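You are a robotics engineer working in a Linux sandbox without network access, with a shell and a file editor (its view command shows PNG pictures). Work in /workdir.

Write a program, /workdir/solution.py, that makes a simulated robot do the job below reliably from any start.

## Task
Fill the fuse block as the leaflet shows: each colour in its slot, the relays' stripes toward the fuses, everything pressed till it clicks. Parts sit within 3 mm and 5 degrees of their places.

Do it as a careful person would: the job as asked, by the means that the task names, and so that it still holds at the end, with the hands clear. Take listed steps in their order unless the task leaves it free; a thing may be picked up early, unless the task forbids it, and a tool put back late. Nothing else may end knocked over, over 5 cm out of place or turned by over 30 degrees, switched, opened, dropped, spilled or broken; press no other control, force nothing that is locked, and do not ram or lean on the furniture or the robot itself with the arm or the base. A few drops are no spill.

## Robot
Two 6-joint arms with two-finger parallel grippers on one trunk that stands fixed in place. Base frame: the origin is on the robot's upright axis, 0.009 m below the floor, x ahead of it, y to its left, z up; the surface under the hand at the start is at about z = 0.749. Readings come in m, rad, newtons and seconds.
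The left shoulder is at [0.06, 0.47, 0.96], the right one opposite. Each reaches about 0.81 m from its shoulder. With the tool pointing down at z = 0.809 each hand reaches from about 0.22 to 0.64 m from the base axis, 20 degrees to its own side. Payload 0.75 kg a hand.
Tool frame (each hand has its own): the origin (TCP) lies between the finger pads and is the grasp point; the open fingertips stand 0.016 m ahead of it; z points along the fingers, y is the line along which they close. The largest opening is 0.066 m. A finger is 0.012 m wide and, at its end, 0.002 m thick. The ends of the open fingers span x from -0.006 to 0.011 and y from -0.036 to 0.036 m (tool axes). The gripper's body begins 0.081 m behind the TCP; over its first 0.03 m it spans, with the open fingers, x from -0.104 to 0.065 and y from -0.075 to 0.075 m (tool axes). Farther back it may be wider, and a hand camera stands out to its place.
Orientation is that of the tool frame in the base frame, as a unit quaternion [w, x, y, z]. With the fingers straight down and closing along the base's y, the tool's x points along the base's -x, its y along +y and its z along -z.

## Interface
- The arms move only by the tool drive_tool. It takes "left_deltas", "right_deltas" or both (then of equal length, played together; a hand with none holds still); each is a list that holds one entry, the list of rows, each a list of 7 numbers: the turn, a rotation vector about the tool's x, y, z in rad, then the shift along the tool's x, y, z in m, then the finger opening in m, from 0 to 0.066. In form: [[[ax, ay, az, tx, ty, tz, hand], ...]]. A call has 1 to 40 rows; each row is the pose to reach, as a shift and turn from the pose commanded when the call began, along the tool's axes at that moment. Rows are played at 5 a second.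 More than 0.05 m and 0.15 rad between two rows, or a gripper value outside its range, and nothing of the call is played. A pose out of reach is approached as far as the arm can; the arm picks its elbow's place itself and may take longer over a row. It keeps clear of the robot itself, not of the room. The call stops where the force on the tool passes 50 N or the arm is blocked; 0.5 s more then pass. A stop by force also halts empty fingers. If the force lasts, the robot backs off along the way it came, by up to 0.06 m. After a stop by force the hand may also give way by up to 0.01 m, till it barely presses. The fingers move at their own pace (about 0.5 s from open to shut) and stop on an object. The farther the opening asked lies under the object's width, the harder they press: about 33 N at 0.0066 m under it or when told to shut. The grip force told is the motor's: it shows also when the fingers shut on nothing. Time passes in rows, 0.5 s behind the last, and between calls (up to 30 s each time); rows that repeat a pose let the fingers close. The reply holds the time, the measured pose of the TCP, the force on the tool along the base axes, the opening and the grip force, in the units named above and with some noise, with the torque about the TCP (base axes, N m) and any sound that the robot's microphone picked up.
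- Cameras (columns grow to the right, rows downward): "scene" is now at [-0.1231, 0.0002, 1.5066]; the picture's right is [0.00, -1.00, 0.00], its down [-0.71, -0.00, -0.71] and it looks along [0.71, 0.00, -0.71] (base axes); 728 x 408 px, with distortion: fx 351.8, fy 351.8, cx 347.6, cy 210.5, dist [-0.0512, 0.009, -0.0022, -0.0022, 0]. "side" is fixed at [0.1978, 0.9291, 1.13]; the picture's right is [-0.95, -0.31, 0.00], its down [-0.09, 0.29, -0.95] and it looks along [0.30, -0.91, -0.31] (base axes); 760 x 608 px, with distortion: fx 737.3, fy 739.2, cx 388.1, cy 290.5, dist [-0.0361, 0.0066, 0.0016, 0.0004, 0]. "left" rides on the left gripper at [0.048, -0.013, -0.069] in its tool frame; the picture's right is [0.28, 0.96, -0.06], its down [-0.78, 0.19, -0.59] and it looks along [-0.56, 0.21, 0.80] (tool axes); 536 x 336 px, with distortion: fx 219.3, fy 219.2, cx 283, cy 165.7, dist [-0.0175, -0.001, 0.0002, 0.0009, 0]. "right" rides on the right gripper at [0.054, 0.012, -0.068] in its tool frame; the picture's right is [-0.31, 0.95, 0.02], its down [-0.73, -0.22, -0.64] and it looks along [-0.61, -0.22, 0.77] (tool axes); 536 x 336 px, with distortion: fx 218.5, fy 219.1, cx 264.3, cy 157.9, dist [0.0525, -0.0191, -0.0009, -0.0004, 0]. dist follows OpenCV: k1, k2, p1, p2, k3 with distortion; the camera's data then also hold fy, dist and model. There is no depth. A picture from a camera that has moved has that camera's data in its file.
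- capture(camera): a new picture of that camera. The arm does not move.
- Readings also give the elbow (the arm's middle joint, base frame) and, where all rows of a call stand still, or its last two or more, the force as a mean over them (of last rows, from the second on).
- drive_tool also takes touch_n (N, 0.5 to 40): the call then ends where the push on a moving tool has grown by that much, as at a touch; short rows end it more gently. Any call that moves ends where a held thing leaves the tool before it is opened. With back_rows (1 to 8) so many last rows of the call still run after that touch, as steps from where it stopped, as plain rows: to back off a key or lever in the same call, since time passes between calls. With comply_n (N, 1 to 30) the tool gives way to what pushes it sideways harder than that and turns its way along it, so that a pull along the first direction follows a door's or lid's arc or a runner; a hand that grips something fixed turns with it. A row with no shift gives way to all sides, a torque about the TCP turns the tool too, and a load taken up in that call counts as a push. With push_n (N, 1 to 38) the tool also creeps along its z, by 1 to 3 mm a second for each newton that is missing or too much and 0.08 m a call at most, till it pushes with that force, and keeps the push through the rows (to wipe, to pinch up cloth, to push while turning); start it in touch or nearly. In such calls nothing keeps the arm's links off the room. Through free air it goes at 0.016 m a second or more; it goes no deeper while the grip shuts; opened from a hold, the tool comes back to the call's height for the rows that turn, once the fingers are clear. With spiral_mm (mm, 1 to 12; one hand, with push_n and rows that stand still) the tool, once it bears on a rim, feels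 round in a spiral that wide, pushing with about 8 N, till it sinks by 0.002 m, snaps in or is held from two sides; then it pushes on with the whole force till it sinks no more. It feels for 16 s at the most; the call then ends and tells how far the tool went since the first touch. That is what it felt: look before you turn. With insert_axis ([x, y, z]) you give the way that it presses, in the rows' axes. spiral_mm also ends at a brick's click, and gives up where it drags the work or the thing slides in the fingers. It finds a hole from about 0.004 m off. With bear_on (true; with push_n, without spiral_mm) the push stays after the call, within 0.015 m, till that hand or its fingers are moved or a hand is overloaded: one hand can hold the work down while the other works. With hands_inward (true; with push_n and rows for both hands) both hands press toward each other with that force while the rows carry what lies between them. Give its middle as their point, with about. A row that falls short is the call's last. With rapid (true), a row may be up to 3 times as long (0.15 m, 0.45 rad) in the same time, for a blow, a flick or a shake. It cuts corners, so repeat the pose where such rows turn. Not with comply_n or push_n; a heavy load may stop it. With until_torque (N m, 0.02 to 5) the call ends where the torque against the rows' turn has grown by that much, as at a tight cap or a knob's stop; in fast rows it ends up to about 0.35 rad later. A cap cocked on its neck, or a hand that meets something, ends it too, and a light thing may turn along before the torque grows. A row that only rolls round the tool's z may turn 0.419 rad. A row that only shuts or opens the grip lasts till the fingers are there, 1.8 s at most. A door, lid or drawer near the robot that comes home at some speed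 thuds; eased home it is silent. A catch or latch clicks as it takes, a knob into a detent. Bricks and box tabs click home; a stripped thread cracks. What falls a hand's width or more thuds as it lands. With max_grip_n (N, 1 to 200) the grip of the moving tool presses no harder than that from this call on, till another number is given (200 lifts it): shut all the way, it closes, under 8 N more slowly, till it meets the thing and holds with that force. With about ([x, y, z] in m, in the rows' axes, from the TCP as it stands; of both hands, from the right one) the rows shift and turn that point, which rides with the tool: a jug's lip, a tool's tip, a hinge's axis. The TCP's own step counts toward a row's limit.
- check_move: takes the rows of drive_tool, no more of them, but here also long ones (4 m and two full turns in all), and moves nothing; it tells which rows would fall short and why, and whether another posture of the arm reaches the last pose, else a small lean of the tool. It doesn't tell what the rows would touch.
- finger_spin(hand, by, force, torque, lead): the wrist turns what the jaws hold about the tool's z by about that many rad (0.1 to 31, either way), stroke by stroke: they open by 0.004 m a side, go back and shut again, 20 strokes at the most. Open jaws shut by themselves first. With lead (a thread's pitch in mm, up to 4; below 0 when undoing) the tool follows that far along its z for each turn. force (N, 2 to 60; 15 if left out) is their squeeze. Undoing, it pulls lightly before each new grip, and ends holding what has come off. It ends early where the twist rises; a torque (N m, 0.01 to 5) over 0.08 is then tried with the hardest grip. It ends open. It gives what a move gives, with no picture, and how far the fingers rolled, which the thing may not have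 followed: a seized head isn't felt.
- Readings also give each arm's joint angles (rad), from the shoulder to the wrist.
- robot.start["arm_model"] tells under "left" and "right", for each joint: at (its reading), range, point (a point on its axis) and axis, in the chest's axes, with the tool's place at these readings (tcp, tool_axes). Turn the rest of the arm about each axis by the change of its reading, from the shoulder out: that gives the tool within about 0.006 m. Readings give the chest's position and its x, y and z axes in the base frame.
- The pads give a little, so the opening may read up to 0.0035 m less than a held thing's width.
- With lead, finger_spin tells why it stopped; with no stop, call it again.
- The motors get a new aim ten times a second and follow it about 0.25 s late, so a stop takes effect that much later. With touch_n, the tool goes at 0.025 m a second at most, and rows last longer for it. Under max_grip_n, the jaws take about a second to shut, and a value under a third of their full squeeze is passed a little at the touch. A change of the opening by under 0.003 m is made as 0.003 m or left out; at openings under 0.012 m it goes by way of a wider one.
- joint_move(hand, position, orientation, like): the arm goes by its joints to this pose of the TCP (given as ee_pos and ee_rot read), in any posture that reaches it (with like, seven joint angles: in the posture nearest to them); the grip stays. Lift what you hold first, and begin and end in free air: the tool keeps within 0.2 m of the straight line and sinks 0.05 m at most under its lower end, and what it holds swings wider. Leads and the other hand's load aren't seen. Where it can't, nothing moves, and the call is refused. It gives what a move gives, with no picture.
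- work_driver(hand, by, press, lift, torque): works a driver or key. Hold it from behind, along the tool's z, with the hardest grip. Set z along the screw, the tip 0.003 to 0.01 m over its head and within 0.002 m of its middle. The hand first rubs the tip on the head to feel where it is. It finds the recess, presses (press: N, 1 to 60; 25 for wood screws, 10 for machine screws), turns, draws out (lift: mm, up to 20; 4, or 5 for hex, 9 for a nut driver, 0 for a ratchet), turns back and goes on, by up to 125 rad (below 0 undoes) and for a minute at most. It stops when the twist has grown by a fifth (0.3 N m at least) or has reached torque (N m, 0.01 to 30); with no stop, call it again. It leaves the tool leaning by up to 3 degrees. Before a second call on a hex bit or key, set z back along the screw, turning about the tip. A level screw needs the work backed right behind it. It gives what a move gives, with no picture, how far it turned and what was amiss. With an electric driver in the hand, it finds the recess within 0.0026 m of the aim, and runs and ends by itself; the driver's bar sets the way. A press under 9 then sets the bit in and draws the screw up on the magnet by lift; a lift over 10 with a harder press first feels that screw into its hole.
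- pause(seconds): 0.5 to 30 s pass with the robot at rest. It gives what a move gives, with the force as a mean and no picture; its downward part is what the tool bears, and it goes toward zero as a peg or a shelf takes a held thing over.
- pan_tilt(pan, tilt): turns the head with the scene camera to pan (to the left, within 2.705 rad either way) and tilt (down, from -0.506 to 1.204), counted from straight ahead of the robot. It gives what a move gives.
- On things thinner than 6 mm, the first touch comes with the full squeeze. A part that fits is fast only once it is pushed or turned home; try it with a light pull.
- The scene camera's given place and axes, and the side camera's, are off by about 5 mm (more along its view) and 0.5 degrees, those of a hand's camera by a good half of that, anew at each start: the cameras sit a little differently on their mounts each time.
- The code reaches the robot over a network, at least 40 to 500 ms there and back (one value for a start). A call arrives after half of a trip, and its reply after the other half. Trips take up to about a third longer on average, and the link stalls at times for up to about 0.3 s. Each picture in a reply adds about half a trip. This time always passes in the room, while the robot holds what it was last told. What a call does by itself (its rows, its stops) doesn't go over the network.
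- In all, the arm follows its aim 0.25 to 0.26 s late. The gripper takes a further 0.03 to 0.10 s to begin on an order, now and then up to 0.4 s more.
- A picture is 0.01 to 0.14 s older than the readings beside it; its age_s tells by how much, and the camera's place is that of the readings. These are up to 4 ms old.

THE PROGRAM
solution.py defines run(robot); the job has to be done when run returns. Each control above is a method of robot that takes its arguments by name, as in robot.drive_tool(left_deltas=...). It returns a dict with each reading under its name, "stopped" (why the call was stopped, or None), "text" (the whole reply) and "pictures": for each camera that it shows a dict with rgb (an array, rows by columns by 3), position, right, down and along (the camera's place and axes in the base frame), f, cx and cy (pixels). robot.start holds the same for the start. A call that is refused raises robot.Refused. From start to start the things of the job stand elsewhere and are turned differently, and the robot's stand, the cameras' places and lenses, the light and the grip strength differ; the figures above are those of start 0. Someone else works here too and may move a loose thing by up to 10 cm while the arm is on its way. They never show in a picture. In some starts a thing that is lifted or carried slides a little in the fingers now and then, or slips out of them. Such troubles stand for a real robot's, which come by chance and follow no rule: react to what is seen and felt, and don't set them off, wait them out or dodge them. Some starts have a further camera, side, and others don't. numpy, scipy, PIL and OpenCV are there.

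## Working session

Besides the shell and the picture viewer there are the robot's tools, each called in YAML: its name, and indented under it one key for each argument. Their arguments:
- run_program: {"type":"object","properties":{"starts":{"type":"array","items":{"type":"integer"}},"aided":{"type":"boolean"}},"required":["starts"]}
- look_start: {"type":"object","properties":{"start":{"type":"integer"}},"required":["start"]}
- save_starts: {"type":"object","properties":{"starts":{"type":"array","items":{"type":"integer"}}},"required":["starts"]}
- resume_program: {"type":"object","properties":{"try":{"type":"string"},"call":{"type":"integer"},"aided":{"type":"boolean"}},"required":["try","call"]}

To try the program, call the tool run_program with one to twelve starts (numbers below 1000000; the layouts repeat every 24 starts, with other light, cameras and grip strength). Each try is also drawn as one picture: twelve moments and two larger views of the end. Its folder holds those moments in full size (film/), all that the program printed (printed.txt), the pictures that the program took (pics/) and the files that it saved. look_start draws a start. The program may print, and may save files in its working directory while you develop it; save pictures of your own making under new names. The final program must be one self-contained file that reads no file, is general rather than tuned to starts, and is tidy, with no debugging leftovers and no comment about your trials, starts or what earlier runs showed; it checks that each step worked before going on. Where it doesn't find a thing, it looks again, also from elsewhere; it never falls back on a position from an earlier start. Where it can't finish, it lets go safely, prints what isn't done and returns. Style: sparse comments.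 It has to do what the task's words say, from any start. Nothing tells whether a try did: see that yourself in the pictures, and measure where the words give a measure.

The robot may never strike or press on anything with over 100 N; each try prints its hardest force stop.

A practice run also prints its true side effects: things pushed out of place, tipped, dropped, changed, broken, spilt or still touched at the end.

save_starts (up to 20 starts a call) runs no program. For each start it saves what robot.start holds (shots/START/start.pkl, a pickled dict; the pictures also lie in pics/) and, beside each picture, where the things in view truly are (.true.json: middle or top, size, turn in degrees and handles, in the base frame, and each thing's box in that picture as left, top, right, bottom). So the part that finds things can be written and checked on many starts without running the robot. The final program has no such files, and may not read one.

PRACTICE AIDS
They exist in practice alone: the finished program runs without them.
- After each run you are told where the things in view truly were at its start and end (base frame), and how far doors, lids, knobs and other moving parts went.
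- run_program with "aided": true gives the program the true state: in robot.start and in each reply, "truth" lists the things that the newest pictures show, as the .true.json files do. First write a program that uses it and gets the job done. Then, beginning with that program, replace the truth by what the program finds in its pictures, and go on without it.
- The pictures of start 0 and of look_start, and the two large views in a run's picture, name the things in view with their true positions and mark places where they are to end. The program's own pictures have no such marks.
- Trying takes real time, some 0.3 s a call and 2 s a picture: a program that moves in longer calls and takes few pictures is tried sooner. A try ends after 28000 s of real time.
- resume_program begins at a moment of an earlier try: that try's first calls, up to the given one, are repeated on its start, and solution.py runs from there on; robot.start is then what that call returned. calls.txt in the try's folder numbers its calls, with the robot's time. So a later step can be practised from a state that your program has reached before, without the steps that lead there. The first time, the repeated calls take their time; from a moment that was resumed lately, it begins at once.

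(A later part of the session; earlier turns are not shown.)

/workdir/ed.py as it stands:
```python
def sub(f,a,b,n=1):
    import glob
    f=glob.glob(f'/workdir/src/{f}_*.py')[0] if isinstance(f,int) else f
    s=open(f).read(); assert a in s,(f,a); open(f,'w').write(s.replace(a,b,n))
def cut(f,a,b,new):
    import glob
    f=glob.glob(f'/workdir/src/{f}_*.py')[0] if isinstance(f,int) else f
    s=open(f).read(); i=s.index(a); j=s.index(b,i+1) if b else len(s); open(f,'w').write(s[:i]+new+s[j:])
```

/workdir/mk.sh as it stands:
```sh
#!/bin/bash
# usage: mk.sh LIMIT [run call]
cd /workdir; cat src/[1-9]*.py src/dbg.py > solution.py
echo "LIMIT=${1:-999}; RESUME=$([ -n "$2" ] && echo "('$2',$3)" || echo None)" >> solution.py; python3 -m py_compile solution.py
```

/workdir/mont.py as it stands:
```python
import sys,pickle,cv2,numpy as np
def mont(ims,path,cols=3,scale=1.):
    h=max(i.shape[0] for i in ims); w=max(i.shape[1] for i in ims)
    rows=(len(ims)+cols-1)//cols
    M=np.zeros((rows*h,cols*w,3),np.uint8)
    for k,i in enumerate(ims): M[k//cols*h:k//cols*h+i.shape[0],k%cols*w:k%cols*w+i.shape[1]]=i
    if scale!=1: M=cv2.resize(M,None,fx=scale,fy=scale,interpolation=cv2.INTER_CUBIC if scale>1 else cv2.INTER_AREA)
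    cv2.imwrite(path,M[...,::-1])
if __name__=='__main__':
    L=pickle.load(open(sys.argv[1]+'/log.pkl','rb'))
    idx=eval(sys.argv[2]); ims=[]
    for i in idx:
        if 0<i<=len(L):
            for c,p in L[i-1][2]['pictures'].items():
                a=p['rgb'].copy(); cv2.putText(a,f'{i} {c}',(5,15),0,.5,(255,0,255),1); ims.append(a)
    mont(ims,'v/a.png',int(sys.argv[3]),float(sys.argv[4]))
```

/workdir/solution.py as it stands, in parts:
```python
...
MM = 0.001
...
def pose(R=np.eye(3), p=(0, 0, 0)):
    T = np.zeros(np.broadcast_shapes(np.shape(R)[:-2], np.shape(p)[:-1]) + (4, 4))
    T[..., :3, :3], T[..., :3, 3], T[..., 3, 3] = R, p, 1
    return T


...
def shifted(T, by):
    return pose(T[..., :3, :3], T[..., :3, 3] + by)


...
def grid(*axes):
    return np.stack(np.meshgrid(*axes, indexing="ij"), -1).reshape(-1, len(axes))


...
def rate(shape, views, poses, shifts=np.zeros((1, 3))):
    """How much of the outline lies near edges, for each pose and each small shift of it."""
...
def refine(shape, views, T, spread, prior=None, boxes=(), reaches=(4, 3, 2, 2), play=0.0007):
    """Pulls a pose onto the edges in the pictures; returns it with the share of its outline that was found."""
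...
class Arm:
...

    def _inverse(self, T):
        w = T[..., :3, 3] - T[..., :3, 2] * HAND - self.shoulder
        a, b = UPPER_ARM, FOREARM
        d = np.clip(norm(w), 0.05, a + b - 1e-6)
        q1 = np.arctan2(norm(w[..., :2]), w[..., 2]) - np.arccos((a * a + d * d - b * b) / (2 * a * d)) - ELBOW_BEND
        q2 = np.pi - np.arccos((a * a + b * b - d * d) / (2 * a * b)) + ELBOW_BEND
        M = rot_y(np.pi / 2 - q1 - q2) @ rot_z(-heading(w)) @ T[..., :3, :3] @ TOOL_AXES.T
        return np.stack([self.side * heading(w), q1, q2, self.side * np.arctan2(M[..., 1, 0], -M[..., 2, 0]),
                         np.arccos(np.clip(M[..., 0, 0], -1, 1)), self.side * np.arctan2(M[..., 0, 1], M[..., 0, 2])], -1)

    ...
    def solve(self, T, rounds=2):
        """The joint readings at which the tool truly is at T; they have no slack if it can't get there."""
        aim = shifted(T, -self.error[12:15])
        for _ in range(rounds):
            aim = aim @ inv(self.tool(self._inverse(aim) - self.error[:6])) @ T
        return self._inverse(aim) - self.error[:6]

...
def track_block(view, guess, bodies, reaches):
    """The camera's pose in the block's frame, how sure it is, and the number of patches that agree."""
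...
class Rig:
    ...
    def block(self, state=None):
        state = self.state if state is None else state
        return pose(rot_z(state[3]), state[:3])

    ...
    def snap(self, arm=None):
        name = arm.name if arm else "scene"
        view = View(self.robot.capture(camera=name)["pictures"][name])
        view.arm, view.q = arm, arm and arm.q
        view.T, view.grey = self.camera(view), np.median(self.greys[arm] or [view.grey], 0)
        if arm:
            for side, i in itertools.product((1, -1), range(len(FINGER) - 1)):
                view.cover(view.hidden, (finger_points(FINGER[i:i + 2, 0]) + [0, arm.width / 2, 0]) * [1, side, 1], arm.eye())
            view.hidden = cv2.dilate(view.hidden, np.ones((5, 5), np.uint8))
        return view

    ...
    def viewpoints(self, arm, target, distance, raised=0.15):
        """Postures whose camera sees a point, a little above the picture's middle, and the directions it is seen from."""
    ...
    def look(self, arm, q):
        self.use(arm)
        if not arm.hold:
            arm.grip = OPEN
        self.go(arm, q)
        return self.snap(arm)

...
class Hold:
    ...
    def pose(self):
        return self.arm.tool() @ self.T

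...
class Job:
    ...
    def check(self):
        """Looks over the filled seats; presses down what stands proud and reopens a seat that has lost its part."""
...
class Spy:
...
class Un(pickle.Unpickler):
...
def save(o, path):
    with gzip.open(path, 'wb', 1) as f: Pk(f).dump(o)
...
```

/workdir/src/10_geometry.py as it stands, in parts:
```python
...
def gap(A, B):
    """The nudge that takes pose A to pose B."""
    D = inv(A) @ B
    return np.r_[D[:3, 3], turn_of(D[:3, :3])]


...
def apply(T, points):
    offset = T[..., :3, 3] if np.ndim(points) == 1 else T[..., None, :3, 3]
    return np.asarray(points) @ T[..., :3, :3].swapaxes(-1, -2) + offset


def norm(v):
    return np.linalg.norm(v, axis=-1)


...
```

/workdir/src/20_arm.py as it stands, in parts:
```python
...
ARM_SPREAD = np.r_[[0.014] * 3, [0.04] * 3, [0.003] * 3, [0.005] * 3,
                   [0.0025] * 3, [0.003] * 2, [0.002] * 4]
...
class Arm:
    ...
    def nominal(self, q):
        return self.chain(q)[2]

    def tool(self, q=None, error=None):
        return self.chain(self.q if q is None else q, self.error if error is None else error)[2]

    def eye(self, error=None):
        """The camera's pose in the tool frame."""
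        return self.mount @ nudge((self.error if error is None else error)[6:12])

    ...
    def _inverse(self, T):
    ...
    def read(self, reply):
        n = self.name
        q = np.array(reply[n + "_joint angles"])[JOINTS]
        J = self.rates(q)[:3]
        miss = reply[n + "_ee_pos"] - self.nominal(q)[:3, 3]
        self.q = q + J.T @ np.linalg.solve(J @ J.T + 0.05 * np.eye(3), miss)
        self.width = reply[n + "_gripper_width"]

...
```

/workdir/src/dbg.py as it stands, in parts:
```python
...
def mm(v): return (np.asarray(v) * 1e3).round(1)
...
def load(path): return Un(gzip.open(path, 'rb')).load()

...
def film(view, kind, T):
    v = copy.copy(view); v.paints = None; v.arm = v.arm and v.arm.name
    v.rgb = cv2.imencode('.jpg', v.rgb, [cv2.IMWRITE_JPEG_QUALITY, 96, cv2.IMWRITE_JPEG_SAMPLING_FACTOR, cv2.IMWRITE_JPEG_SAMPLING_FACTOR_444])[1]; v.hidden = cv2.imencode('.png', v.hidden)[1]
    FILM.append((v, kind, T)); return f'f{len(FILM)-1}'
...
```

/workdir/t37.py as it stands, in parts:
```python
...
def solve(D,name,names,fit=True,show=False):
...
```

View /workdir/v/a.png

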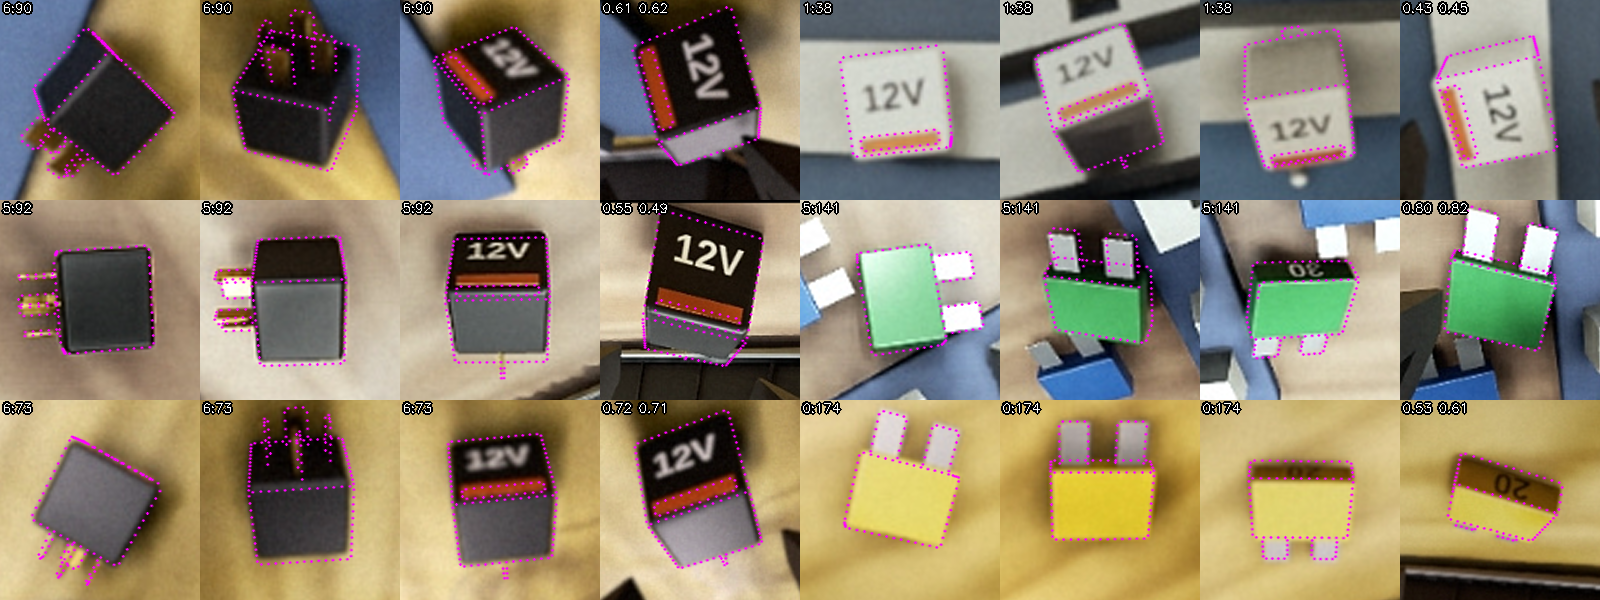

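```bash
cd /workdir && cat > t42.py <<'E'
exec(open('t37.py').read().split('def one')[0])
D=load('cache/m22_5.pkl'); print(solve(D,'left',[],True,True)[0])
E
python3 t42.py; grep -h calibrate runs/022_start5/notes.txt | tr '\n' ';'; grep -h ' block ' runs/022_start5/notes.txt | awk '{printf "%s/%s ",$4,$5}'; ls runs/022_start5 runs/022_start5/pics | head -20; sed -n 440,460p runs/022_start5/calls.txt | cut -c1-200
```

```text
[ 0.6  0.9 -0.3 -1.3  1.   1.6 -0.2  1.4 -0.2 -0.4 -0.7 -0.8 -0.  -0.   0.   0.5 -0.2  0.5 -0.5  0.4 -0.8] [ 0.   0.1 -0.1  0.2]
[ 0.569 -0.001  0.8  ]
    21 [0.59 1.06 0.63 0.6  0.92 2.16] [ 0.   13.71  5.15 -0.26  0.25  0.  ] [-0.8  0.1  0.1] 0.89
    22 [ 0.8   1.05  0.58 -0.05  1.13  0.25] [ 0.   13.81  5.27  0.07  0.42  0.01] [ 0.5 -0.7  0.7] 0.9
    23 [ 0.56  1.11  0.54  0.52  1.18 -1.17] [ 0.   13.85  5.14 -0.45  0.24 -0.01] [ 1.9  1.1 -1.6] 0.83
    24 [ 0.98  1.06  0.73 -0.62  0.97  1.19] [ 0.   13.69  5.11  0.44  0.24  0.01] [ 0.3 -0.1  0.7] 0.78
    25 [0.59 0.8  1.35 1.68 0.35 1.22] [ 0.   12.17  4.59 -0.18 -0.18  0.  ] [-1.4 -0.3  0. ] 0.87
    26 [0.59 1.06 0.72 0.69 0.87 1.86] [ 0.   13.66  5.09 -0.27  0.22  0.02] [-0.5 -0.1  0. ] 0.91
[0.634 0.432 0.736]
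    104 [ 0.1   0.68  1.52 -0.35  0.44 -2.51] [ 0.   11.1   4.19  0.05  0.22 -0.  ] [ 0.9 -1.1  0.1] 0.88
    105 [ 0.18  1.03  0.78 -0.12  1.28  1.48] [ 0.   13.26  4.78  0.22  0.05  0.01] [ 0.4 -1.2 -0.9] 0.83
    106 [-0.08  0.95  0.94  0.24  1.22 -1.76] [ 0.   12.85  4.64 -0.3  -0.01 -0.01] [ 0.4 -0.9  0.8] 0.91
    107 [ 0.02  1.12  0.57  0.05  1.4  -2.66] [ 0.   13.46  4.73 -0.11 -0.1  -0.01] [-2.   3.8 -0.8] 0.88
    108 [-0.17  1.01  0.99  0.74  1.17 -1.89] [ 0.   12.88  4.47 -0.52 -0.13 -0.01] [ 0.3 -0.6  0.8] 0.81
[0.61  0.215 0.735]
    117 [ 0.49  0.75  1.35 -0.38  0.56 -2.4 ] [ 0.   11.75  4.44  0.08  0.21 -0.01] [ 0.9 -1.7  0.2] 0.87
    118 [ 0.55  1.13  0.57 -0.11  1.36  1.3 ] [ 0.   13.68  4.94  0.22  0.11  0.01] [-0.1 -0.3 -0.2] 0.83
    119 [ 0.33  0.89  1.05  0.22  1.06 -1.1 ] [ 0.   12.68  4.72 -0.25  0.16 -0.  ] [-0.8  0.3 -0.5] 0.86
    120 [ 0.47  1.14  0.57 -0.03  1.32  0.78] [ 0.   13.78  5.    0.13  0.19  0.01] [0.  1.7 0.5] 0.85
[0.511 0.277 0.766]
    198 [0.18 0.61 1.55 0.69 0.94 1.32] [ 0.   10.64  4.14 -0.21 -0.02  0.01] [ 1.4 -0.6 -0.2] 0.75
    199 [0.39 0.92 0.91 0.03 1.44 2.95] [ 0.   12.56  4.46  0.   -0.24 -0.01] [-0.6  0.4  0.6] 0.91
    200 [ 0.48  0.48  1.74 -0.07  0.72  0.51] [0.   9.77 4.15 0.08 0.28 0.01] [-0.5  0.2 -0.4] 0.91
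    201 [ 0.45  0.72  1.32 -0.1   1.16 -0.96] [ 0.   11.53  4.38 -0.05  0.04 -0.  ] [-0.4 -0.  -0. ] 0.89
0.87/4.4/0.76
9 19.4 calibrate left 21 5.8;11 29.5 calibrate left 29 2.0;13 36.7 calibrate left 27 5.8;15 42.8 calibrate left 31 2.0;17 48.9 calibrate left 22 18.8;19 51.9 calibrate left 25 11.3;44 85.3 calibrate right 24 2.0;46 96.4 calibrate right 31 2.0;48 105.6 calibrate right 32 10.4;50 111.8 calibrate right 29 10.0;52 114.7 calibrate right 26 3.0;54 117.9 calibrate right 31 2.6;24/0.3 29/0.3 18/1.0 19/0.8 10/6.7 0/42.0 22/34.6 20/9.2 5/3.0 4/0.2 11/2.0 7/4.6 6/2.3 5/1.0 5/1.3 5/3.2 4/1.6 4/0.8 4/0.9 6/8.0 4/11.1 3/3.0 7/2.9 7/1.2 7/5.2 6/6.2 5/8.9 4/2.8 8/0.5 10/0.9 4/0.5 3/0.4 3/5.5 2/0.3 6/6.1 4/0.1 9/3.2 7/1.0 runs/022_start5:
calls.txt
check.pkl
film
film.pkl
film.png
notes.txt
pics
printed.txt
solution.py

runs/022_start5/pics:
000_left.json
000_left.png
000_right.json
000_right.png
000_scene.json
000_scene.png
000_side.json
000_side.png
440 889.8 s drive_tool
441 890.9 s drive_tool
442 892.8 s drive_tool
443 893.9 s drive_tool
444 895.0 s drive_tool
445 897.0 s drive_tool
446 897.2 s capture
447 901.9 s drive_tool
448 903.5 s drive_tool
449 905.0 s drive_tool
450 906.1 s drive_tool
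451 908.2 s drive_tool
452 914.2 s drive_tool
453 914.4 s capture
454 916.3 s drive_tool
455 916.5 s capture
456 919.2 s drive_tool
457 919.4 s capture
458 923.6 s drive_tool
459 923.8 s capture
460 925.2 s drive_tool
```

```bash
cd /workdir && cat > t43.py <<'E'
exec(open('lib.py').read())
for s in (0,1,3,4,5,6):
    F=load(f'runs/022_start{s}/film.pkl'); rig=load(f'cache/m22_{s}.pkl')['rig']; o=[]
    for i,(v,k,T) in enumerate(F):
        arm=rig.arms[v.arm=='right']; g=gap(arm.nominal(v.q)@arm.mount,v.given); o.append(norm(g[:3]+np.cross(g[3:],[0,0,.15]))*1e3)
    o=np.array(o); print(s,np.percentile(o,[50,90,99]).round(2),[(int(i),round(float(o[i]),1)) for i in np.flatnonzero(o>1)])
D=load('cache/m22_5.pkl'); F=load(f'runs/022_start5/film.pkl')
for g in D['groups']:
    if g['arm']=='left' and g['views'][0][4] in (92,141,104,117,21,153,191):
        for v in g['views']: print(v[4],v[1].round(2),mm(apply(F[v[4]][0].T,v[2])-g['T'][:3,3]),round(v[3],2))
        print()
E
python3 t43.py; cat runs/022_start5/pics/000_left.json
```

```text
0 [0.4  0.64 0.98] [(195, 1.0)]
1 [0.45 0.89 1.63] [(21, 1.6), (28, 1.2), (52, 1.0), (65, 1.2), (71, 1.1), (79, 1.3), (87, 1.1), (109, 1.4), (156, 1.2), (162, 2.0), (177, 1.9), (205, 1.6), (214, 1.1), (215, 1.1), (218, 1.6), (222, 1.0)]
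3 [0.52 0.94 1.44] [(20, 1.2), (22, 1.2), (24, 1.1), (28, 1.0), (37, 1.5), (72, 1.4), (85, 1.2), (103, 1.8), (126, 1.4), (133, 1.1), (146, 1.2), (152, 1.0), (171, 1.4), (172, 1.0)]
4 [0.39 0.62 1.15] [(94, 1.3), (114, 1.4), (145, 1.0)]
5 [0.47 0.85 2.11] [(19, 1.2), (22, 1.4), (23, 1.3), (29, 2.2), (35, 2.6), (36, 1.5), (40, 1.3), (75, 2.2), (81, 1.9), (92, 1.3), (116, 1.2), (141, 1.0), (160, 1.0)]
6 [0.47 0.92 1.78] [(19, 1.2), (28, 1.1), (34, 1.3), (53, 1.1), (54, 1.5), (87, 1.5), (133, 1.1), (154, 1.8), (156, 1.2), (168, 1.5), (172, 1.8), (187, 2.6), (198, 1.1), (200, 1.1), (204, 1.3)]
21 [0.59 1.06 0.63 0.6  0.92 2.16] [-2.  -0.   0.5] 0.89
22 [ 0.8   1.05  0.58 -0.05  1.13  0.25] [ 0.6 -0.  -1.8] 0.9
23 [ 0.56  1.11  0.54  0.52  1.18 -1.17] [-5.2 -4.8  1.6] 0.83
24 [ 0.98  1.06  0.73 -0.62  0.97  1.19] [-1.4  0.7  2.1] 0.78
25 [0.59 0.8  1.35 1.68 0.35 1.22] [-1.4 -0.6  0.8] 0.87
26 [0.59 1.06 0.72 0.69 0.87 1.86] [-2.2 -0.   1.3] 0.91

92 [0.76 1.02 0.8  0.59 1.31 1.37] [-1.3  0.3  2. ] 0.88
93 [1.   1.08 0.6  0.05 1.4  1.72] [-0.   0.8 -0.5] 0.83
94 [1.   0.72 1.36 0.01 0.84 0.18] [-1.  -0.2 -0.7] 0.88
95 [ 1.11  0.72  1.74 -1.73  0.43  2.15] [-0.3 -1.3  0.1] 0.82

104 [ 0.1   0.68  1.52 -0.35  0.44 -2.51] [-0.6 -1.6 -3. ] 0.88
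105 [ 0.18  1.03  0.78 -0.12  1.28  1.48] [ 0.8  2.4 -0.6] 0.83
106 [-0.08  0.95  0.94  0.24  1.22 -1.76] [-0.6 -1.2  1. ] 0.91
107 [ 0.02  1.12  0.57  0.05  1.4  -2.66] [ 0.6 -7.  -1.2] 0.88
108 [-0.17  1.01  0.99  0.74  1.17 -1.89] [-0.6 -2.4  0.5] 0.81

117 [ 0.49  0.75  1.35 -0.38  0.56 -2.4 ] [-1.1  1.1 -0.4] 0.87
118 [ 0.55  1.13  0.57 -0.11  1.36  1.3 ] [1.2 0.5 0.9] 0.83
119 [ 0.33  0.89  1.05  0.22  1.06 -1.1 ] [ 0.1 -1.2  1.4] 0.86
120 [ 0.47  1.14  0.57 -0.03  1.32  0.78] [-0.4 -2.9  2.6] 0.85

141 [ 0.41  0.54  1.78 -0.64  0.84 -1.27] [ 0.8  0.  -2.9] 0.84
142 [0.21 0.83 1.17 0.   1.26 2.78] [-3.6  1.9  0.8] 0.75
143 [ 0.2   0.43  1.95  0.07  0.55 -0.12] [ 1.  -0.7  0.8] 0.86
144 [0.05 0.65 1.59 0.42 0.93 2.73] [-2.5 -0.1  1.4] 0.82

153 [ 0.26  0.84  1.21 -0.19  0.55 -2.78] [-2.4  0.4 -0.5] 0.83
154 [ 0.33  1.11  0.63 -0.08  1.24  0.83] [ 1.4  0.5 -0.4] 0.92
155 [ 0.13  1.1   0.65  0.22  1.28 -1.26] [-0.8 -1.6 -0.2] 0.9
156 [-0.01  1.    1.17  1.22  0.81 -1.9 ] [-1.3 -2.3  1.2] 0.84

191 [ 0.67  0.65  1.44 -0.55  1.02 -1.44] [0.4 0.2 2.1] 0.84
192 [ 0.57  0.57  1.57 -0.07  0.81  0.6 ] [ 1.5 -0.3 -0.4] 0.92
193 [ 0.4   1.02  0.71  0.12  1.53 -2.8 ] [-3.3  0.  -0.8] 0.91
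194 [0.23 0.65 1.65 1.06 0.76 1.2 ] [-2.1 -2.5 -3.2] 0.9

{"position": [0.3343, 0.2519, 1.1257], "right": [-0.2294, 0.9727, 0.037], "down": [0.7747, 0.1594, 0.6119], "along": [0.5893, 0.169, -0.79], "f": 209.8, "cx": 263.2, "cy": 167.7, "fy": 209.0, "dist": [0.012, 0.0054, -0.001, -0.001, 0], "model": "radial", "age_s": 0.032}
```

```bash
cd /workdir && ./mk.sh 1 022_start5 82 && cat >> solution.py <<'E'
def run(robot):
    robot = Spy(robot)
    job = Un(io.BytesIO(load(f'/workdir/runs/{RESUME[0]}/check.pkl')[RESUME[1]])).load(); robot.n = RESUME[1]
    F=load('/workdir/runs/022_start5/film.pkl'); rig=job.rig; arm=rig.arms[0]
    for ids in ([104,105,106,107,108,107,105,107],[141,142,143,144],[117,118,119,120]):
        _,k,T=F[ids[0]]
        for i in ids:
            o=[]
            for j in range(4):
                if j>1: robot.pause(seconds=.5)
                v=rig.snap(arm) if j else rig.look(arm,F[i][0].q)
                sh=grid(np.arange(-12,12.1,.5),np.arange(-12,12.1,.5),[0])*MM@v.T[:3,:3].T
                U=shifted(T,sh[rate(k.shape,[v],T[None],sh).argmax()])
                U,share=refine(k.shape,[v],U,[.002]*3+[.01]*3,reaches=(3,2,2),play=1e-5)
                p=apply(inv(v.T),U[:3,3]); d=apply(v.given,p)-apply(arm.nominal(v.q)@arm.mount,p)
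                o.append(f"{mm(U[:3,3]-T[:3,3])}+{mm(d)}")
            print(i,*o)
    r=robot.capture(camera='left'); print(r.keys(),r['text'],r['pictures']['left']['age_s'])
E
```

```text
(no output)
```

resume_program:
  try: "runs/022_start5"
  call: 82

```text
start 5: the program ran to its end; ended at 280 s after 114 calls; force stops 0; side effects: none; picture: runs/023_start5/film.png
truly, at the start (base frame, m): fuse block middle [0.535, 0.014, 0.77], turned -85.0 degrees; cube relay middle [0.668, -0.321, 0.75], turned -107.0 degrees; cube relay middle [0.53, -0.219, 0.764], turned -102.0 degrees; cube relay middle [0.528, -0.274, 0.764], turned -132.0 degrees; cube relay middle [0.461, -0.328, 0.758], turned -13.0 degrees; cube relay middle [0.402, -0.292, 0.75], turned -113.0 degrees; flasher can middle [0.595, -0.411, 0.751], turned 131.0 degrees; blade fuse middle [0.488, 0.392, 0.74], turned -83.0 degrees; blade fuse middle [0.682, 0.309, 0.74], turned -152.0 degrees; blade fuse middle [0.346, 0.358, 0.74], turned 36.0 degrees; blade fuse middle [0.312, 0.006, 0.74], turned 101.0 degrees; blade fuse middle [0.617, 0.206, 0.744], turned -159.0 degrees; blade fuse middle [0.525, 0.374, 0.744], turned -101.0 degrees; blade fuse middle [0.494, 0.294, 0.754], turned -80.0 degrees; blade fuse middle [0.519, 0.272, 0.763], turned -82.0 degrees; blade fuse middle [0.644, 0.421, 0.74], turned -170.0 degrees
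truly, at the end (base frame, m): fuse block middle [0.535, 0.014, 0.77], turned -85.0 degrees; cube relay middle [0.668, -0.321, 0.75], turned -107.0 degrees; cube relay middle [0.53, -0.219, 0.764], turned -102.0 degrees; cube relay middle [0.528, -0.274, 0.764], turned -132.0 degrees; cube relay middle [0.461, -0.328, 0.758], turned -13.0 degrees; cube relay middle [0.402, -0.292, 0.75], turned -113.0 degrees; flasher can middle [0.595, -0.411, 0.751], turned 131.0 degrees; blade fuse middle [0.488, 0.392, 0.74], turned -83.0 degrees; blade fuse middle [0.682, 0.309, 0.74], turned -152.0 degrees; blade fuse middle [0.346, 0.358, 0.74], turned 36.0 degrees; blade fuse middle [0.312, 0.006, 0.74], turned 101.0 degrees; blade fuse middle [0.617, 0.206, 0.744], turned -159.0 degrees; blade fuse middle [0.565, 0.451, 0.74], turned -105.0 degrees; blade fuse middle [0.494, 0.294, 0.754], turned -80.0 degrees; blade fuse middle [0.519, 0.272, 0.763], turned -82.0 degrees; blade fuse middle [0.644, 0.421, 0.74], turned -170.0 degrees
104 [0.3 0.1 0.1]+[-0.2 -0.   0. ] [ 0.3  0.3 -0.1]+[-0.2 -0.2  0. ] [0.4 0.4 0.2]+[-0.2 -0.2  0. ] [ 0.3  0.3 -0. ]+[-0.2 -0.2  0. ]
105 [-0.4  1.2  0.7]+[ 1.7 -0.3  0.5] [-0.5  1.2  0.6]+[ 1.9 -0.3  0.5] [-0.5  1.2  0.7]+[ 1.9 -0.3  0.5] [-0.5  1.2  0.6]+[ 1.9 -0.3  0.5]
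106 [-0.9 -0.8  0.5]+[-0.2 -0.2  0.3] [-0.9 -0.8  0.5]+[-0.2 -0.2  0.3] [-0.9 -0.8  0.5]+[-0.2 -0.2  0.3] [-0.9 -0.8  0.4]+[-0.2 -0.2  0.3]
107 [ 0.7 -3.8  1. ]+[-0.1  0.3  0.4] [ 0.7 -3.7  1. ]+[-0.1  0.3  0.4] [ 0.7 -3.7  1. ]+[-0.1  0.3  0.4] [ 0.7 -3.8  1. ]+[-0.1  0.3  0.4]
108 [-1.2 -1.3  1.1]+[-0.3  0.2  0.1] [-1.2 -1.3  1.1]+[-0.3  0.2  0.1] [-1.2 -1.4  1.1]+[-0.3  0.2  0.1] [-1.1 -1.5  1.4]+[-0.3  0.2  0.1]
107 [ 1.2 -5.1  1.4]+[-0.4  0.3  0.4] [ 1.2 -5.1  1.2]+[-0.4  0.1  0.9] [ 1.3 -5.   1.2]+[-0.4  0.1  0.9] [ 1.2 -5.   1.2]+[-0.4  0.1  0.9]
105 [0.8 0.7 0.2]+[0.2 0.5 0.1] [0.6 0.6 0.4]+[0.3 0.5 0.2] [0.7 0.6 0.3]+[0.3 0.5 0.2] [0.7 0.7 0.1]+[0.3 0.5 0.2]
107 [ 1.5 -5.4  1.5]+[-0.6  0.3 -0.2] [ 1.4 -5.4  1.5]+[-0.6  0.3 -0.2] [ 1.5 -5.4  1.5]+[-0.6  0.3 -0.2] [ 1.5 -5.4  1.5]+[-0.6  0.3 -0.2]
141 [ 0.   0.7 -0.7]+[-0.7 -0.2 -0.2] [ 0.   0.7 -0.7]+[-0.7 -0.2 -0.2] [-0.   0.7 -0.7]+[-0.7 -0.2 -0.2] [-0.   0.7 -0.7]+[-0.7 -0.2 -0.2]
142 [ -7.8 -10.6   4.5]+[-0.1  0.3  0.4] [ -7.3 -10.7   4.1]+[-0.   0.3  0.4] [ -7.3 -10.7   4. ]+[-0.   0.3  0.4] [-8.   2.2  8.7]+[-0.   0.3  0.4]
143 [ 0.  -0.8 -0.9]+[-0.3 -0.4  0. ] [-0.2 -0.6 -0.8]+[-0.3 -0.4 -0.1] [ 0.  -0.8 -0.9]+[-0.3 -0.4 -0.1] [-0.  -0.6 -0.8]+[-0.2 -0.4 -0.1]
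144 [ -1.7 -11.1   4.9]+[-0.3  0.5 -0. ] [-8.5 -7.8 11.4]+[-0.3  0.4  0. ] [ -1.8 -11.    5.5]+[-0.3  0.5 -0. ] [-8.7 -7.7 11.5]+[-0.3  0.4  0. ]
117 [-0.9  1.5 -0.3]+[-0.3  0.4  0.1] [-0.9  1.6 -0.2]+[-0.3  0.4  0.1] [-0.9  1.6 -0.2]+[-0.3  0.4  0.1] [-0.9  1.6 -0.3]+[-0.3  0.4  0.1]
118 [ 0.6 -1.4 -0.3]+[0.5 1.  0.3] [ 0.5 -1.5 -0.3]+[0.5 1.  0.3] [ 0.6 -1.4 -0.3]+[0.5 1.  0.3] [ 0.5 -1.4 -0.3]+[0.5 1.  0.3]
119 [-0.7 -1.2  1. ]+[-0.4 -0.2 -0. ] [-0.7 -1.2  1. ]+[-0.4 -0.2 -0. ] [-0.7 -1.2  1. ]+[-0.4 -0.2 -0. ] [-0.7 -1.2  1. ]+[-0.4 -0.2 -0. ]
120 [ 0.1 -2.7  0.3]+[ 0.2  0.2 -0.2] [ 0.1 -2.7  0.1]+[ 0.3  0.2 -0.2] [ 0.1 -2.8  0.2]+[ 0.3  0.2 -0.2] [ 0.1 -2.7  0.1]+[ 0.3  0.2 -0.2]
dict_keys(['stopped', 'text', 'taken', 'pictures']) taken 0.028
```

```bash
cd /workdir && cat > t44.py <<'E'
exec(open('t37.py').read().split('def one')[0])
for s in (0,1,3,4,5,6):
    D=load(f'cache/m22_{s}.pkl'); F=load(f'runs/022_start{s}/film.pkl'); rig=D['rig']
    for g in D['groups']:
        arm=rig.arms[g['arm']=='right']
        g['views']=[(v[0],rig.arms[v[0]=='right']._inverse(F[v[4]][0].given@inv(rig.arms[v[0]=='right'].mount)),*v[2:]) for v in g['views']]
    for name in ('left','right'): print(s,name,solve(D,name,[],False)[0],solve(D,name,[])[0])
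    if s==5: D5=D
# which single-joint step feature explains the rest?
out=[]
for j in range(6):
  for nm,f in [(f'L{j}>{t}',lambda arm,q,t=t:np.tanh((arm.load(q)[j]-t)/(.02 if j<5 else .002))) for t in ((-.2,-.1,0,.1,.17,.25) if j in(3,4) else (0,) if j==5 else ())]+[(f'{g.__name__}{k}q{j}',lambda arm,q,g=g,k=k:g(k*q[j])) for k in (1,2,3,4,6) for g in (np.sin,np.cos)]:
    feats=lambda arm,q,names: np.eye(6)[[j]]*f(arm,q)*.02
    r,x=solve(D5,'left',[]); out.append((r,nm,round(x[21]*.02,4)))
print(sorted(out)[:8])
E
python3 t44.py
```

```text
0 left 0.53/1.3/1.19 0.35/1.1/0.80
0 right 0.40/1.3/0.86 0.33/1.3/0.60
1 left 0.33/1.4/1.10 0.29/1.5/0.82
1 right 0.40/1.0/0.97 0.25/0.7/0.66
3 left 0.36/0.7/1.14 0.21/0.5/0.88
3 right 0.30/0.8/0.84 0.26/0.9/0.56
4 left 0.46/1.4/1.18 0.40/1.0/0.83
4 right 0.25/0.6/0.99 0.26/0.6/0.58
5 left 1.19/3.7/1.28 0.81/4.0/0.82
5 right 0.38/0.7/1.30 0.19/0.4/1.12
6 left 0.46/1.3/1.27 0.31/1.1/0.91
6 right 0.21/0.5/1.09 0.22/0.5/0.67
[('0.79/3.8/0.73', 'cos4q1', np.float64(0.0025)), ('0.79/3.8/0.73', 'sin2q1', np.float64(-0.0074)), ('0.79/3.8/0.73', 'sin6q1', np.float64(0.0015)), ('0.80/3.9/0.75', 'sin4q2', np.float64(0.0009)), ('0.80/3.9/0.76', 'sin1q2', np.float64(-0.0048)), ('0.80/3.9/0.77', 'cos2q2', np.float64(0.0014)), ('0.80/3.9/0.77', 'cos3q2', np.float64(0.0014)), ('0.80/4.0/0.80', 'sin2q4', np.float64(-0.004))]
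```

```bash
cd /workdir && python3 - <<'E'
from ed import *
sub(40,'''        view.arm, view.q = arm, arm and arm.q
''','''        if arm:
            arm.q = arm.joints(view.given @ inv(arm.mount))
        view.arm, view.q = arm, arm and arm.q
''')
sub(20,'def _inverse(self, T):\n','def joints(self, T):\n        """The joint readings that go with a reading of the tool\'s pose."""\n')
sub(20,'self._inverse','self.joints',9)
E
sed -i 's/\._inverse/.joints/' t44.py
./mk.sh 1 022_start5 82 && cat >> solution.py <<'E'
def run(robot):
    robot = Spy(robot)
    job = Un(io.BytesIO(load(f'/workdir/runs/{RESUME[0]}/check.pkl')[RESUME[1]])).load(); robot.n = RESUME[1]
    rig=job.rig; arm=rig.arms[0]; R=[]; rg=np.random.default_rng(0)
    for i in range(60):
        q,sight=rig.viewpoints(arm,rig.state[:3]+[rg.uniform(-.03,.03),rg.uniform(0,.1),0],rg.uniform(.12,.18),.3)
        if not len(q): continue
        v=rig.look(arm,q[np.argmin(rg.random(len(q))+(sight[:,2]<.7)+(i%2)*abs(q[:,3]))])
        U,noise,n=track_block(v,inv(rig.block())@v.T,[],(20,5,3))
        if n>8: R.append((v.q,U,noise,n,arm.way,robot.last['left_wrist_torque']))
    save((rig,R),'cal.pkl')
E
```

```text
(no output)
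```

resume_program:
  try: "runs/022_start5"
  call: 82

```text
start 5: the program ran to its end; ended at 379 s after 121 calls; force stops 0; side effects: none; picture: runs/024_start5/film.png
truly, at the start (base frame, m): fuse block middle [0.535, 0.014, 0.77], turned -85.0 degrees; cube relay middle [0.668, -0.321, 0.75], turned -107.0 degrees; cube relay middle [0.53, -0.219, 0.764], turned -102.0 degrees; cube relay middle [0.528, -0.274, 0.764], turned -132.0 degrees; cube relay middle [0.461, -0.328, 0.758], turned -13.0 degrees; cube relay middle [0.402, -0.292, 0.75], turned -113.0 degrees; flasher can middle [0.595, -0.411, 0.751], turned 131.0 degrees; blade fuse middle [0.488, 0.392, 0.74], turned -83.0 degrees; blade fuse middle [0.682, 0.309, 0.74], turned -152.0 degrees; blade fuse middle [0.346, 0.358, 0.74], turned 36.0 degrees; blade fuse middle [0.312, 0.006, 0.74], turned 101.0 degrees; blade fuse middle [0.617, 0.206, 0.744], turned -159.0 degrees; blade fuse middle [0.525, 0.374, 0.744], turned -101.0 degrees; blade fuse middle [0.494, 0.294, 0.754], turned -80.0 degrees; blade fuse middle [0.519, 0.272, 0.763], turned -82.0 degrees; blade fuse middle [0.644, 0.421, 0.74], turned -170.0 degrees
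truly, at the end (base frame, m): fuse block middle [0.535, 0.014, 0.77], turned -85.0 degrees; cube relay middle [0.668, -0.321, 0.75], turned -107.0 degrees; cube relay middle [0.53, -0.219, 0.764], turned -102.0 degrees; cube relay middle [0.528, -0.274, 0.764], turned -132.0 degrees; cube relay middle [0.461, -0.328, 0.758], turned -13.0 degrees; cube relay middle [0.402, -0.292, 0.75], turned -113.0 degrees; flasher can middle [0.595, -0.411, 0.751], turned 131.0 degrees; blade fuse middle [0.488, 0.392, 0.74], turned -83.0 degrees; blade fuse middle [0.682, 0.309, 0.74], turned -152.0 degrees; blade fuse middle [0.346, 0.358, 0.74], turned 36.0 degrees; blade fuse middle [0.312, 0.006, 0.74], turned 101.0 degrees; blade fuse middle [0.617, 0.206, 0.744], turned -159.0 degrees; blade fuse middle [0.525, 0.374, 0.744], turned -101.0 degrees; blade fuse middle [0.494, 0.294, 0.754], turned -80.0 degrees; blade fuse middle [0.519, 0.272, 0.763], turned -82.0 degrees; blade fuse middle [0.644, 0.421, 0.74], turned -170.0 degrees
```

```bash
cd /workdir && cat > t45.py <<'E'
exec(open('lib.py').read())
rig,R=load('runs/024_start5/cal.pkl'); arm=rig.arms[0]; n=21
W=[np.linalg.cholesky(inv(r[2]+np.diag([.0001]*3+[.0005]*3)**2)).T for r in R]
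def res(x,dq=0):
    e=x[:n]*ARM_SPREAD; blk=rig.block(rig.state[:4]+x[n:]*.01)
    return np.array([w@gap(blk@r[1],arm.tool(r[0]+dq,e)@arm.eye(e)) for r,w in zip(R,W)])
x=least_squares(lambda x:np.r_[res(x).ravel(),x],np.r_[rig.state[rig.share[arm]]/ARM_SPREAD,np.zeros(4)],loss='cauchy',f_scale=2).x
print(x.round(1)); r0=res(x); J=np.stack([(res(x,e*1e-4)-r0)/1e-4 for e in np.eye(6)],-1)
for r,a,j in zip(R,r0,J):
    d=-(j.T@a)/(j*j).sum(0); rest=norm((a[:,None]+j*d).T)
    print(r[0].round(2),arm.load(r[0])[3:].round(3),r[4].round().astype(int),r[3],round(norm(a),1),'j',rest.argmin(),round(d[rest.argmin()]*1e3,1),round(rest.min(),1),mm(-np.linalg.solve(j.T@j+np.eye(6)/.01**2,j.T@a)).round())
E
python3 t45.py
```

```text
[ 0.6  0.1  0.  -1.3  1.   1.5 -0.2  1.2 -0.2 -0.9 -0.4 -0.5 -0.  -0.  -0.   1.6  0.5  1.3 -0.5 -1.6  0.6  0.1  0.2  0.   0.3]
[0.56 0.98 0.88 0.57 1.   1.86] [-0.219  0.118  0.007] [ 1  1 -1  1 -1  1] 20 4.4 j 4 -1.9 2.4 [-1.  1. -1.  1. -0. -1.]
[0.66 0.99 0.73 0.05 1.37 2.96] [-0.013 -0.106 -0.006] [ 0  1 -1  0  0  0] 15 2.4 j 0 0.3 1.9 [-0.  1. -2.  2.  2. -2.]
[ 1.    0.88  1.31 -1.34  0.8  -1.22] [ 0.367 -0.186 -0.   ] [ 0  1 -1  0  0  0] 18 1.1 j 1 0.1 1.0 [-0.  0. -1.  1.  0. -1.]
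[0.69 0.75 1.12 0.09 0.86 2.98] [-0.034  0.158 -0.003] [-1  0 -1  1  1  1] 23 2.4 j 2 -0.4 1.9 [-0. -0.  0.  0. -0. -2.]
[ 0.83  0.56  1.89 -2.38  0.39 -0.56] [ 0.109 -0.468  0.002] [ 1 -1  1 -1 -1 -1] 28 2.4 j 1 -0.2 2.2 [ 1. -0.  2. -2.  3.  2.]
[ 0.76  0.89  0.8   0.07  1.23 -0.08] [-0.054  0.308  0.007] [-1  1 -1  1  1  1] 26 2.5 j 0 -0.4 1.4 [-0.  0. -2. -1.  2.  1.]
[ 0.59  0.88  0.96  0.32  1.01 -0.88] [-0.282  0.287 -0.002] [-1 -1  1  1 -1 -1] 22 3.1 j 4 -0.9 2.5 [-0.  2. -6. -2.  5.  1.]
[ 0.72  1.05  0.6  -0.02  1.28 -2.72] [-0.042  0.017 -0.009] [ 0  1 -1  0  0  0] 25 5.4 j 4 2.2 2.7 [-0. -3.  6.  0. -2.  2.]
[ 0.59  1.01  0.7   0.24  1.36 -1.59] [-0.313  0.041 -0.009] [ 0  1 -1  0  0  0] 25 2.3 j 4 1.0 1.0 [ 0.  1. -2. -0.  2.  1.]
[0.67 1.05 0.54 0.05 1.5  0.88] [0.075 0.137 0.012] [ 1  1 -1 -1  1  1] 14 37.9 j 0 -7.2 15.0 [-8. -6. 11.  3.  0.  3.]
[0.48 0.59 1.77 1.64 0.38 1.11] [-0.157 -0.188  0.006] [-1 -1  1  1 -1  1] 22 7.3 j 2 1.4 4.6 [ 0. -1.  1. -6.  0.  4.]
[ 0.65  0.73  1.13 -0.11  0.92 -2.73] [ 0.014  0.137 -0.007] [ 0  1 -1  0  0  0] 25 2.2 j 5 -1.0 1.7 [ 0. -1.  1.  0. -0. -1.]
[ 1.08  0.75  1.57 -1.4   0.84 -1.06] [ 0.349 -0.273  0.002] [ 1  1  1 -1 -1  1] 28 3.0 j 0 -0.5 1.8 [-0.  1.  0. -3.  0.  3.]
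[ 0.67  0.79  1.17  0.11  0.79 -0.2 ] [-0.071  0.42   0.004] [ 0  1 -1  0  0  0] 14 2.0 j 2 -0.4 1.2 [ 0.  0. -1. -1.  1.  0.]
[ 0.88  1.04  0.73 -0.46  1.14 -1.9 ] [ 0.177  0.097 -0.006] [ 0  1 -1  0  0  0] 16 4.2 j 3 1.2 3.5 [-3. -0. -1.  9. -1. -5.]
[0.66 0.97 0.73 0.04 1.21 0.09] [-0.01   0.313  0.008] [ 0  1 -1  0  0  0] 11 1.0 j 1 0.2 0.7 [-0.  1. -1.  1.  1. -1.]
[ 1.02  1.12  0.83 -1.02  1.32 -1.3 ] [ 0.496 -0.157  0.003] [ 0  1 -1  0  0  0] 16 4.5 j 4 -1.7 3.0 [-0.  0. -0. -0. -2.  2.]
[ 0.68  1.03  0.64 -0.01  1.25  0.37] [0.064 0.301 0.01 ] [ 0  1 -1  0  0  0] 10 3.5 j 0 -0.4 2.7 [-1. -2.  5.  1. -3.  1.]
[0.52 0.75 1.43 0.94 0.58 1.65] [-0.208  0.062  0.007] [ 0  1 -1  0  0  0] 16 2.6 j 3 -1.1 1.9 [-0.  1. -2. -6.  2.  5.]
[ 0.79  0.75  1.19 -0.07  0.82  0.28] [0.065 0.408 0.006] [ 1  1 -1 -1  1 -1] 23 2.7 j 5 -1.3 2.0 [ 1. -1.  1. -1. -1. -0.]
[0.67 0.79 1.16 0.14 0.63 2.92] [-0.043  0.275 -0.002] [-1  1 -1  1 -1  1] 27 2.2 j 4 -0.7 1.6 [-1.  1. -2.  2.  1. -2.]
[ 0.71  0.72  1.3  -0.12  0.57 -2.9 ] [ 0.023  0.263 -0.004] [ 1 -1  1 -1 -1 -1] 25 3.3 j 0 0.4 2.4 [ 0.  1. -1.  1.  1. -2.]
[ 0.81  0.71  1.51 -0.88  0.58 -1.68] [ 0.187  0.055 -0.003] [ 1 -1  1 -1  1  1] 18 3.2 j 1 0.4 2.3 [ 0.  0. -1.  2.  1. -3.]
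[ 0.78  0.9   0.96 -0.23  0.99 -2.3 ] [ 0.043  0.103 -0.008] [ 0  1 -1  0  0  0] 20 3.2 j 4 -0.7 2.8 [-0.  3. -6.  2.  4. -2.]
[ 0.64  0.92  0.79  0.06  1.4  -2.81] [-0.091 -0.108 -0.01 ] [-1  1 -1  1  1 -1] 23 1.5 j 2 -0.4 0.6 [ 0. -0. -0. -0. -0.  0.]
[0.81 0.96 0.74 0.   1.22 0.24] [0.033 0.309 0.008] [ 1  1 -1 -1 -1  1] 25 2.3 j 4 0.8 1.5 [ 0. -2.  5. -1. -3.  0.]
[0.7  0.98 0.63 0.06 1.47 0.38] [0.014 0.177 0.011] [-1  1 -1  1  1  1] 22 3.8 j 4 1.5 2.3 [-0. -2.  2. -0.  0.  1.]
[ 0.72  1.07  0.55  0.06  1.47 -0.9 ] [-0.158  0.128 -0.   ] [ 1  1 -1  0  0 -1] 27 29.5 j 0 -5.6 11.2 [-6. -8. 16.  0. -5.  2.]
[ 1.08  0.81  1.48 -1.38  0.84 -1.1 ] [ 0.358 -0.256  0.002] [ 1 -1  1 -1 -1 -1] 25 3.0 j 1 0.4 2.4 [ 0.  2. -1. -3.  1.  2.]
[ 0.64  0.95  0.79  0.06  1.35 -2.29] [-0.153 -0.061 -0.011] [ 0  1 -1  0  0  0] 18 2.8 j 2 -0.6 1.7 [ 0.  1. -3. -0.  2.  1.]
[0.39 1.01 1.05 1.29 0.96 1.22] [-0.46  -0.159  0.009] [ 0  1 -1  0  0  0] 21 7.9 j 4 -2.9 4.8 [-0.  4. -7. -3.  1.  3.]
[ 0.73  0.83  1.05 -0.03  1.05  0.44] [0.079 0.286 0.009] [ 0  1 -1  0  0  0] 16 3.4 j 1 -0.3 3.1 [ 1. -2.  2. -2. -0.  2.]
[ 0.99  0.82  1.38 -1.03  0.93 -1.27] [ 0.337 -0.131 -0.   ] [ 0  1 -1  0  0  0] 19 1.9 j 5 0.3 1.9 [ 1.  2. -1. -2.  2.  2.]
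[0.7  0.92 0.83 0.19 1.   2.69] [-0.066  0.147 -0.001] [ 0  1 -1  0  0  0] 26 2.4 j 0 -0.4 1.4 [-1.  1. -1.  3.  1. -1.]
[ 0.83  0.82  1.1  -0.08  0.84  0.32] [0.078 0.407 0.007] [ 0  1 -1  0  0  0] 25 2.2 j 3 -1.0 1.1 [-0. -0.  0. -1. -0. -1.]
[ 0.68  0.8   1.08 -0.12  0.91 -2.7 ] [ 0.017  0.135 -0.007] [ 0  1 -1  0  0  0] 24 1.7 j 4 -0.6 0.9 [-0.  1. -1.  1.  0. -1.]
[ 1.01  1.14  0.66 -0.83  1.36 -1.47] [ 0.423 -0.051  0.001] [ 0  1 -1  0  0  0] 18 3.0 j 1 0.6 1.7 [-0. -1.  2.  0. -2.  2.]
[ 0.72  0.93  0.91 -0.03  0.92 -2.96] [-0.005  0.146 -0.006] [ 0  1 -1  0  0  0] 25 2.8 j 4 -1.2 1.3 [-0.  1. -2.  1.  0. -1.]
[ 0.78  0.71  1.29 -0.34  0.67 -2.44] [ 0.085  0.208 -0.005] [ 1 -1  1 -1 -1  1] 27 3.5 j 0 0.6 1.6 [ 1. -0.  0.  0.  0. -1.]
[ 0.7   0.96  0.82 -0.02  1.16  0.41] [0.072 0.289 0.009] [ 0  1 -1  0  0  0] 12 2.1 j 2 -0.5 1.2 [ 0.  0. -1. -0.  0.  0.]
[ 0.83  0.84  0.99 -0.3   1.21 -1.74] [ 0.068  0.041 -0.006] [ 0  1 -1  0  0  0] 16 2.3 j 0 0.3 1.7 [ 0. -1.  0. -0.  0.  0.]
[ 0.77  1.07  0.58  0.06  1.27 -0.07] [-0.05   0.313  0.007] [-1  1 -1  1  1  1] 23 7.9 j 4 2.9 5.1 [ 0. -6. 12. -2. -5.  2.]
[ 0.93  0.57  1.98 -2.    0.61 -0.66] [ 0.19  -0.434  0.002] [ 1 -1  1 -1 -1 -1] 33 3.3 j 0 -0.5 2.3 [ 0.  1.  1. -2.  3.  3.]
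[ 0.73  0.83  1.09 -0.04  0.82  0.19] [0.043 0.422 0.006] [ 0  1 -1  0  0  0] 16 4.8 j 1 -0.8 2.7 [-1. -1.  1.  2. -1. -4.]
[ 0.72  1.01  0.6   0.06  1.49 -0.65] [-0.135  0.154  0.003] [-1  1 -1  1  1 -1] 30 5.6 j 4 2.1 3.6 [ 0. -3.  6. -1. -1.  2.]
[ 0.75  0.77  1.08  0.07  0.9  -0.09] [-0.047  0.423  0.005] [ 1 -1  1  1 -1  1] 22 3.7 j 0 0.6 2.2 [ 2. -1.  3. -3. -2.  2.]
[ 0.8   0.86  1.04 -0.32  0.76 -2.45] [ 0.092  0.219 -0.006] [ 1  1 -1 -1 -1 -1] 20 2.5 j 0 0.3 1.8 [-0.  0. -1.  2.  1. -2.]
[ 0.73  0.94  0.84 -0.12  1.01 -2.66] [ 0.017  0.13  -0.008] [-1  1 -1  1  1 -1] 24 1.5 j 0 -0.2 1.1 [-0.  1. -1.  0.  0. -0.]
[0.6  1.09 0.59 0.39 1.3  1.79] [-0.142  0.073  0.008] [ 0  1 -1  0  0  0] 13 22.8 j 0 -4.5 6.7 [-5. -1.  3.  2.  1.  0.]
[ 0.67  0.94  0.81 -0.06  1.23 -2.5 ] [-0.045  0.008 -0.008] [ 1 -1  1 -1 -1 -1] 19 2.3 j 1 0.3 1.6 [-0.  2. -3.  1.  2. -1.]
[ 0.65  0.88  0.77  0.06  1.44 -1.76] [-0.192  0.013 -0.01 ] [-1 -1 -1  1  1  1] 21 2.2 j 0 0.4 1.6 [ 1.  2. -3. -0.  3.  0.]
[ 0.75  0.95  0.69 -0.12  1.4   1.24] [0.224 0.124 0.009] [ 1  1 -1 -1 -1  1] 15 1.9 j 5 1.6 0.7 [ 0.  0. -1.  0.  0.  2.]
[0.65 1.03 0.65 0.06 1.42 0.08] [-0.032  0.185  0.01 ] [-1  1 -1  1  1 -1] 13 2.3 j 4 0.7 1.8 [ 0.  1. -2. -1.  2.  2.]
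[ 0.78  0.82  1.   -0.15  0.97  0.55] [0.153 0.367 0.007] [ 1 -1  1 -1 -1  1] 20 2.9 j 0 0.3 2.4 [ 0.  0.  1. -1. -2. -0.]
[0.72 0.91 0.76 0.06 1.43 0.14] [-0.025  0.183  0.011] [-1  1 -1  1  1 -1] 21 3.0 j 1 -0.5 2.2 [ 1.  0. -2. -1.  2.  2.]
[ 0.75  0.92  0.85  0.01  1.16 -2.95] [-0.034  0.009 -0.007] [ 1  1  1 -1 -1 -1] 20 2.0 j 2 0.3 1.6 [-0.  0. -0.  1.  1. -2.]
[0.69 0.96 0.77 0.06 1.35 0.63] [0.047 0.157 0.011] [-1  1 -1  1  1  1] 16 2.2 j 2 -0.5 1.3 [ 0. -0. -1. -0.  0.  1.]
[0.68 1.07 0.53 0.05 1.49 0.89] [0.077 0.129 0.011] [-1  1 -1 -1  1  1] 13 47.2 j 0 -9.0 16.7 [-10.  -7.  12.   2.  -0.   4.]
[0.7  0.99 0.61 0.06 1.5  1.43] [0.106 0.053 0.008] [ 1 -1  1  1  1  1] 16 5.6 j 2 1.8 2.6 [-0. -1.  3.  0. -0.  2.]
[ 0.7   0.76  1.03 -0.12  1.   -2.69] [ 0.021  0.127 -0.006] [ 0 -1  1 -1 -1 -1] 26 3.0 j 5 -1.6 2.0 [ 0. -1.  2.  0. -1. -1.]
```

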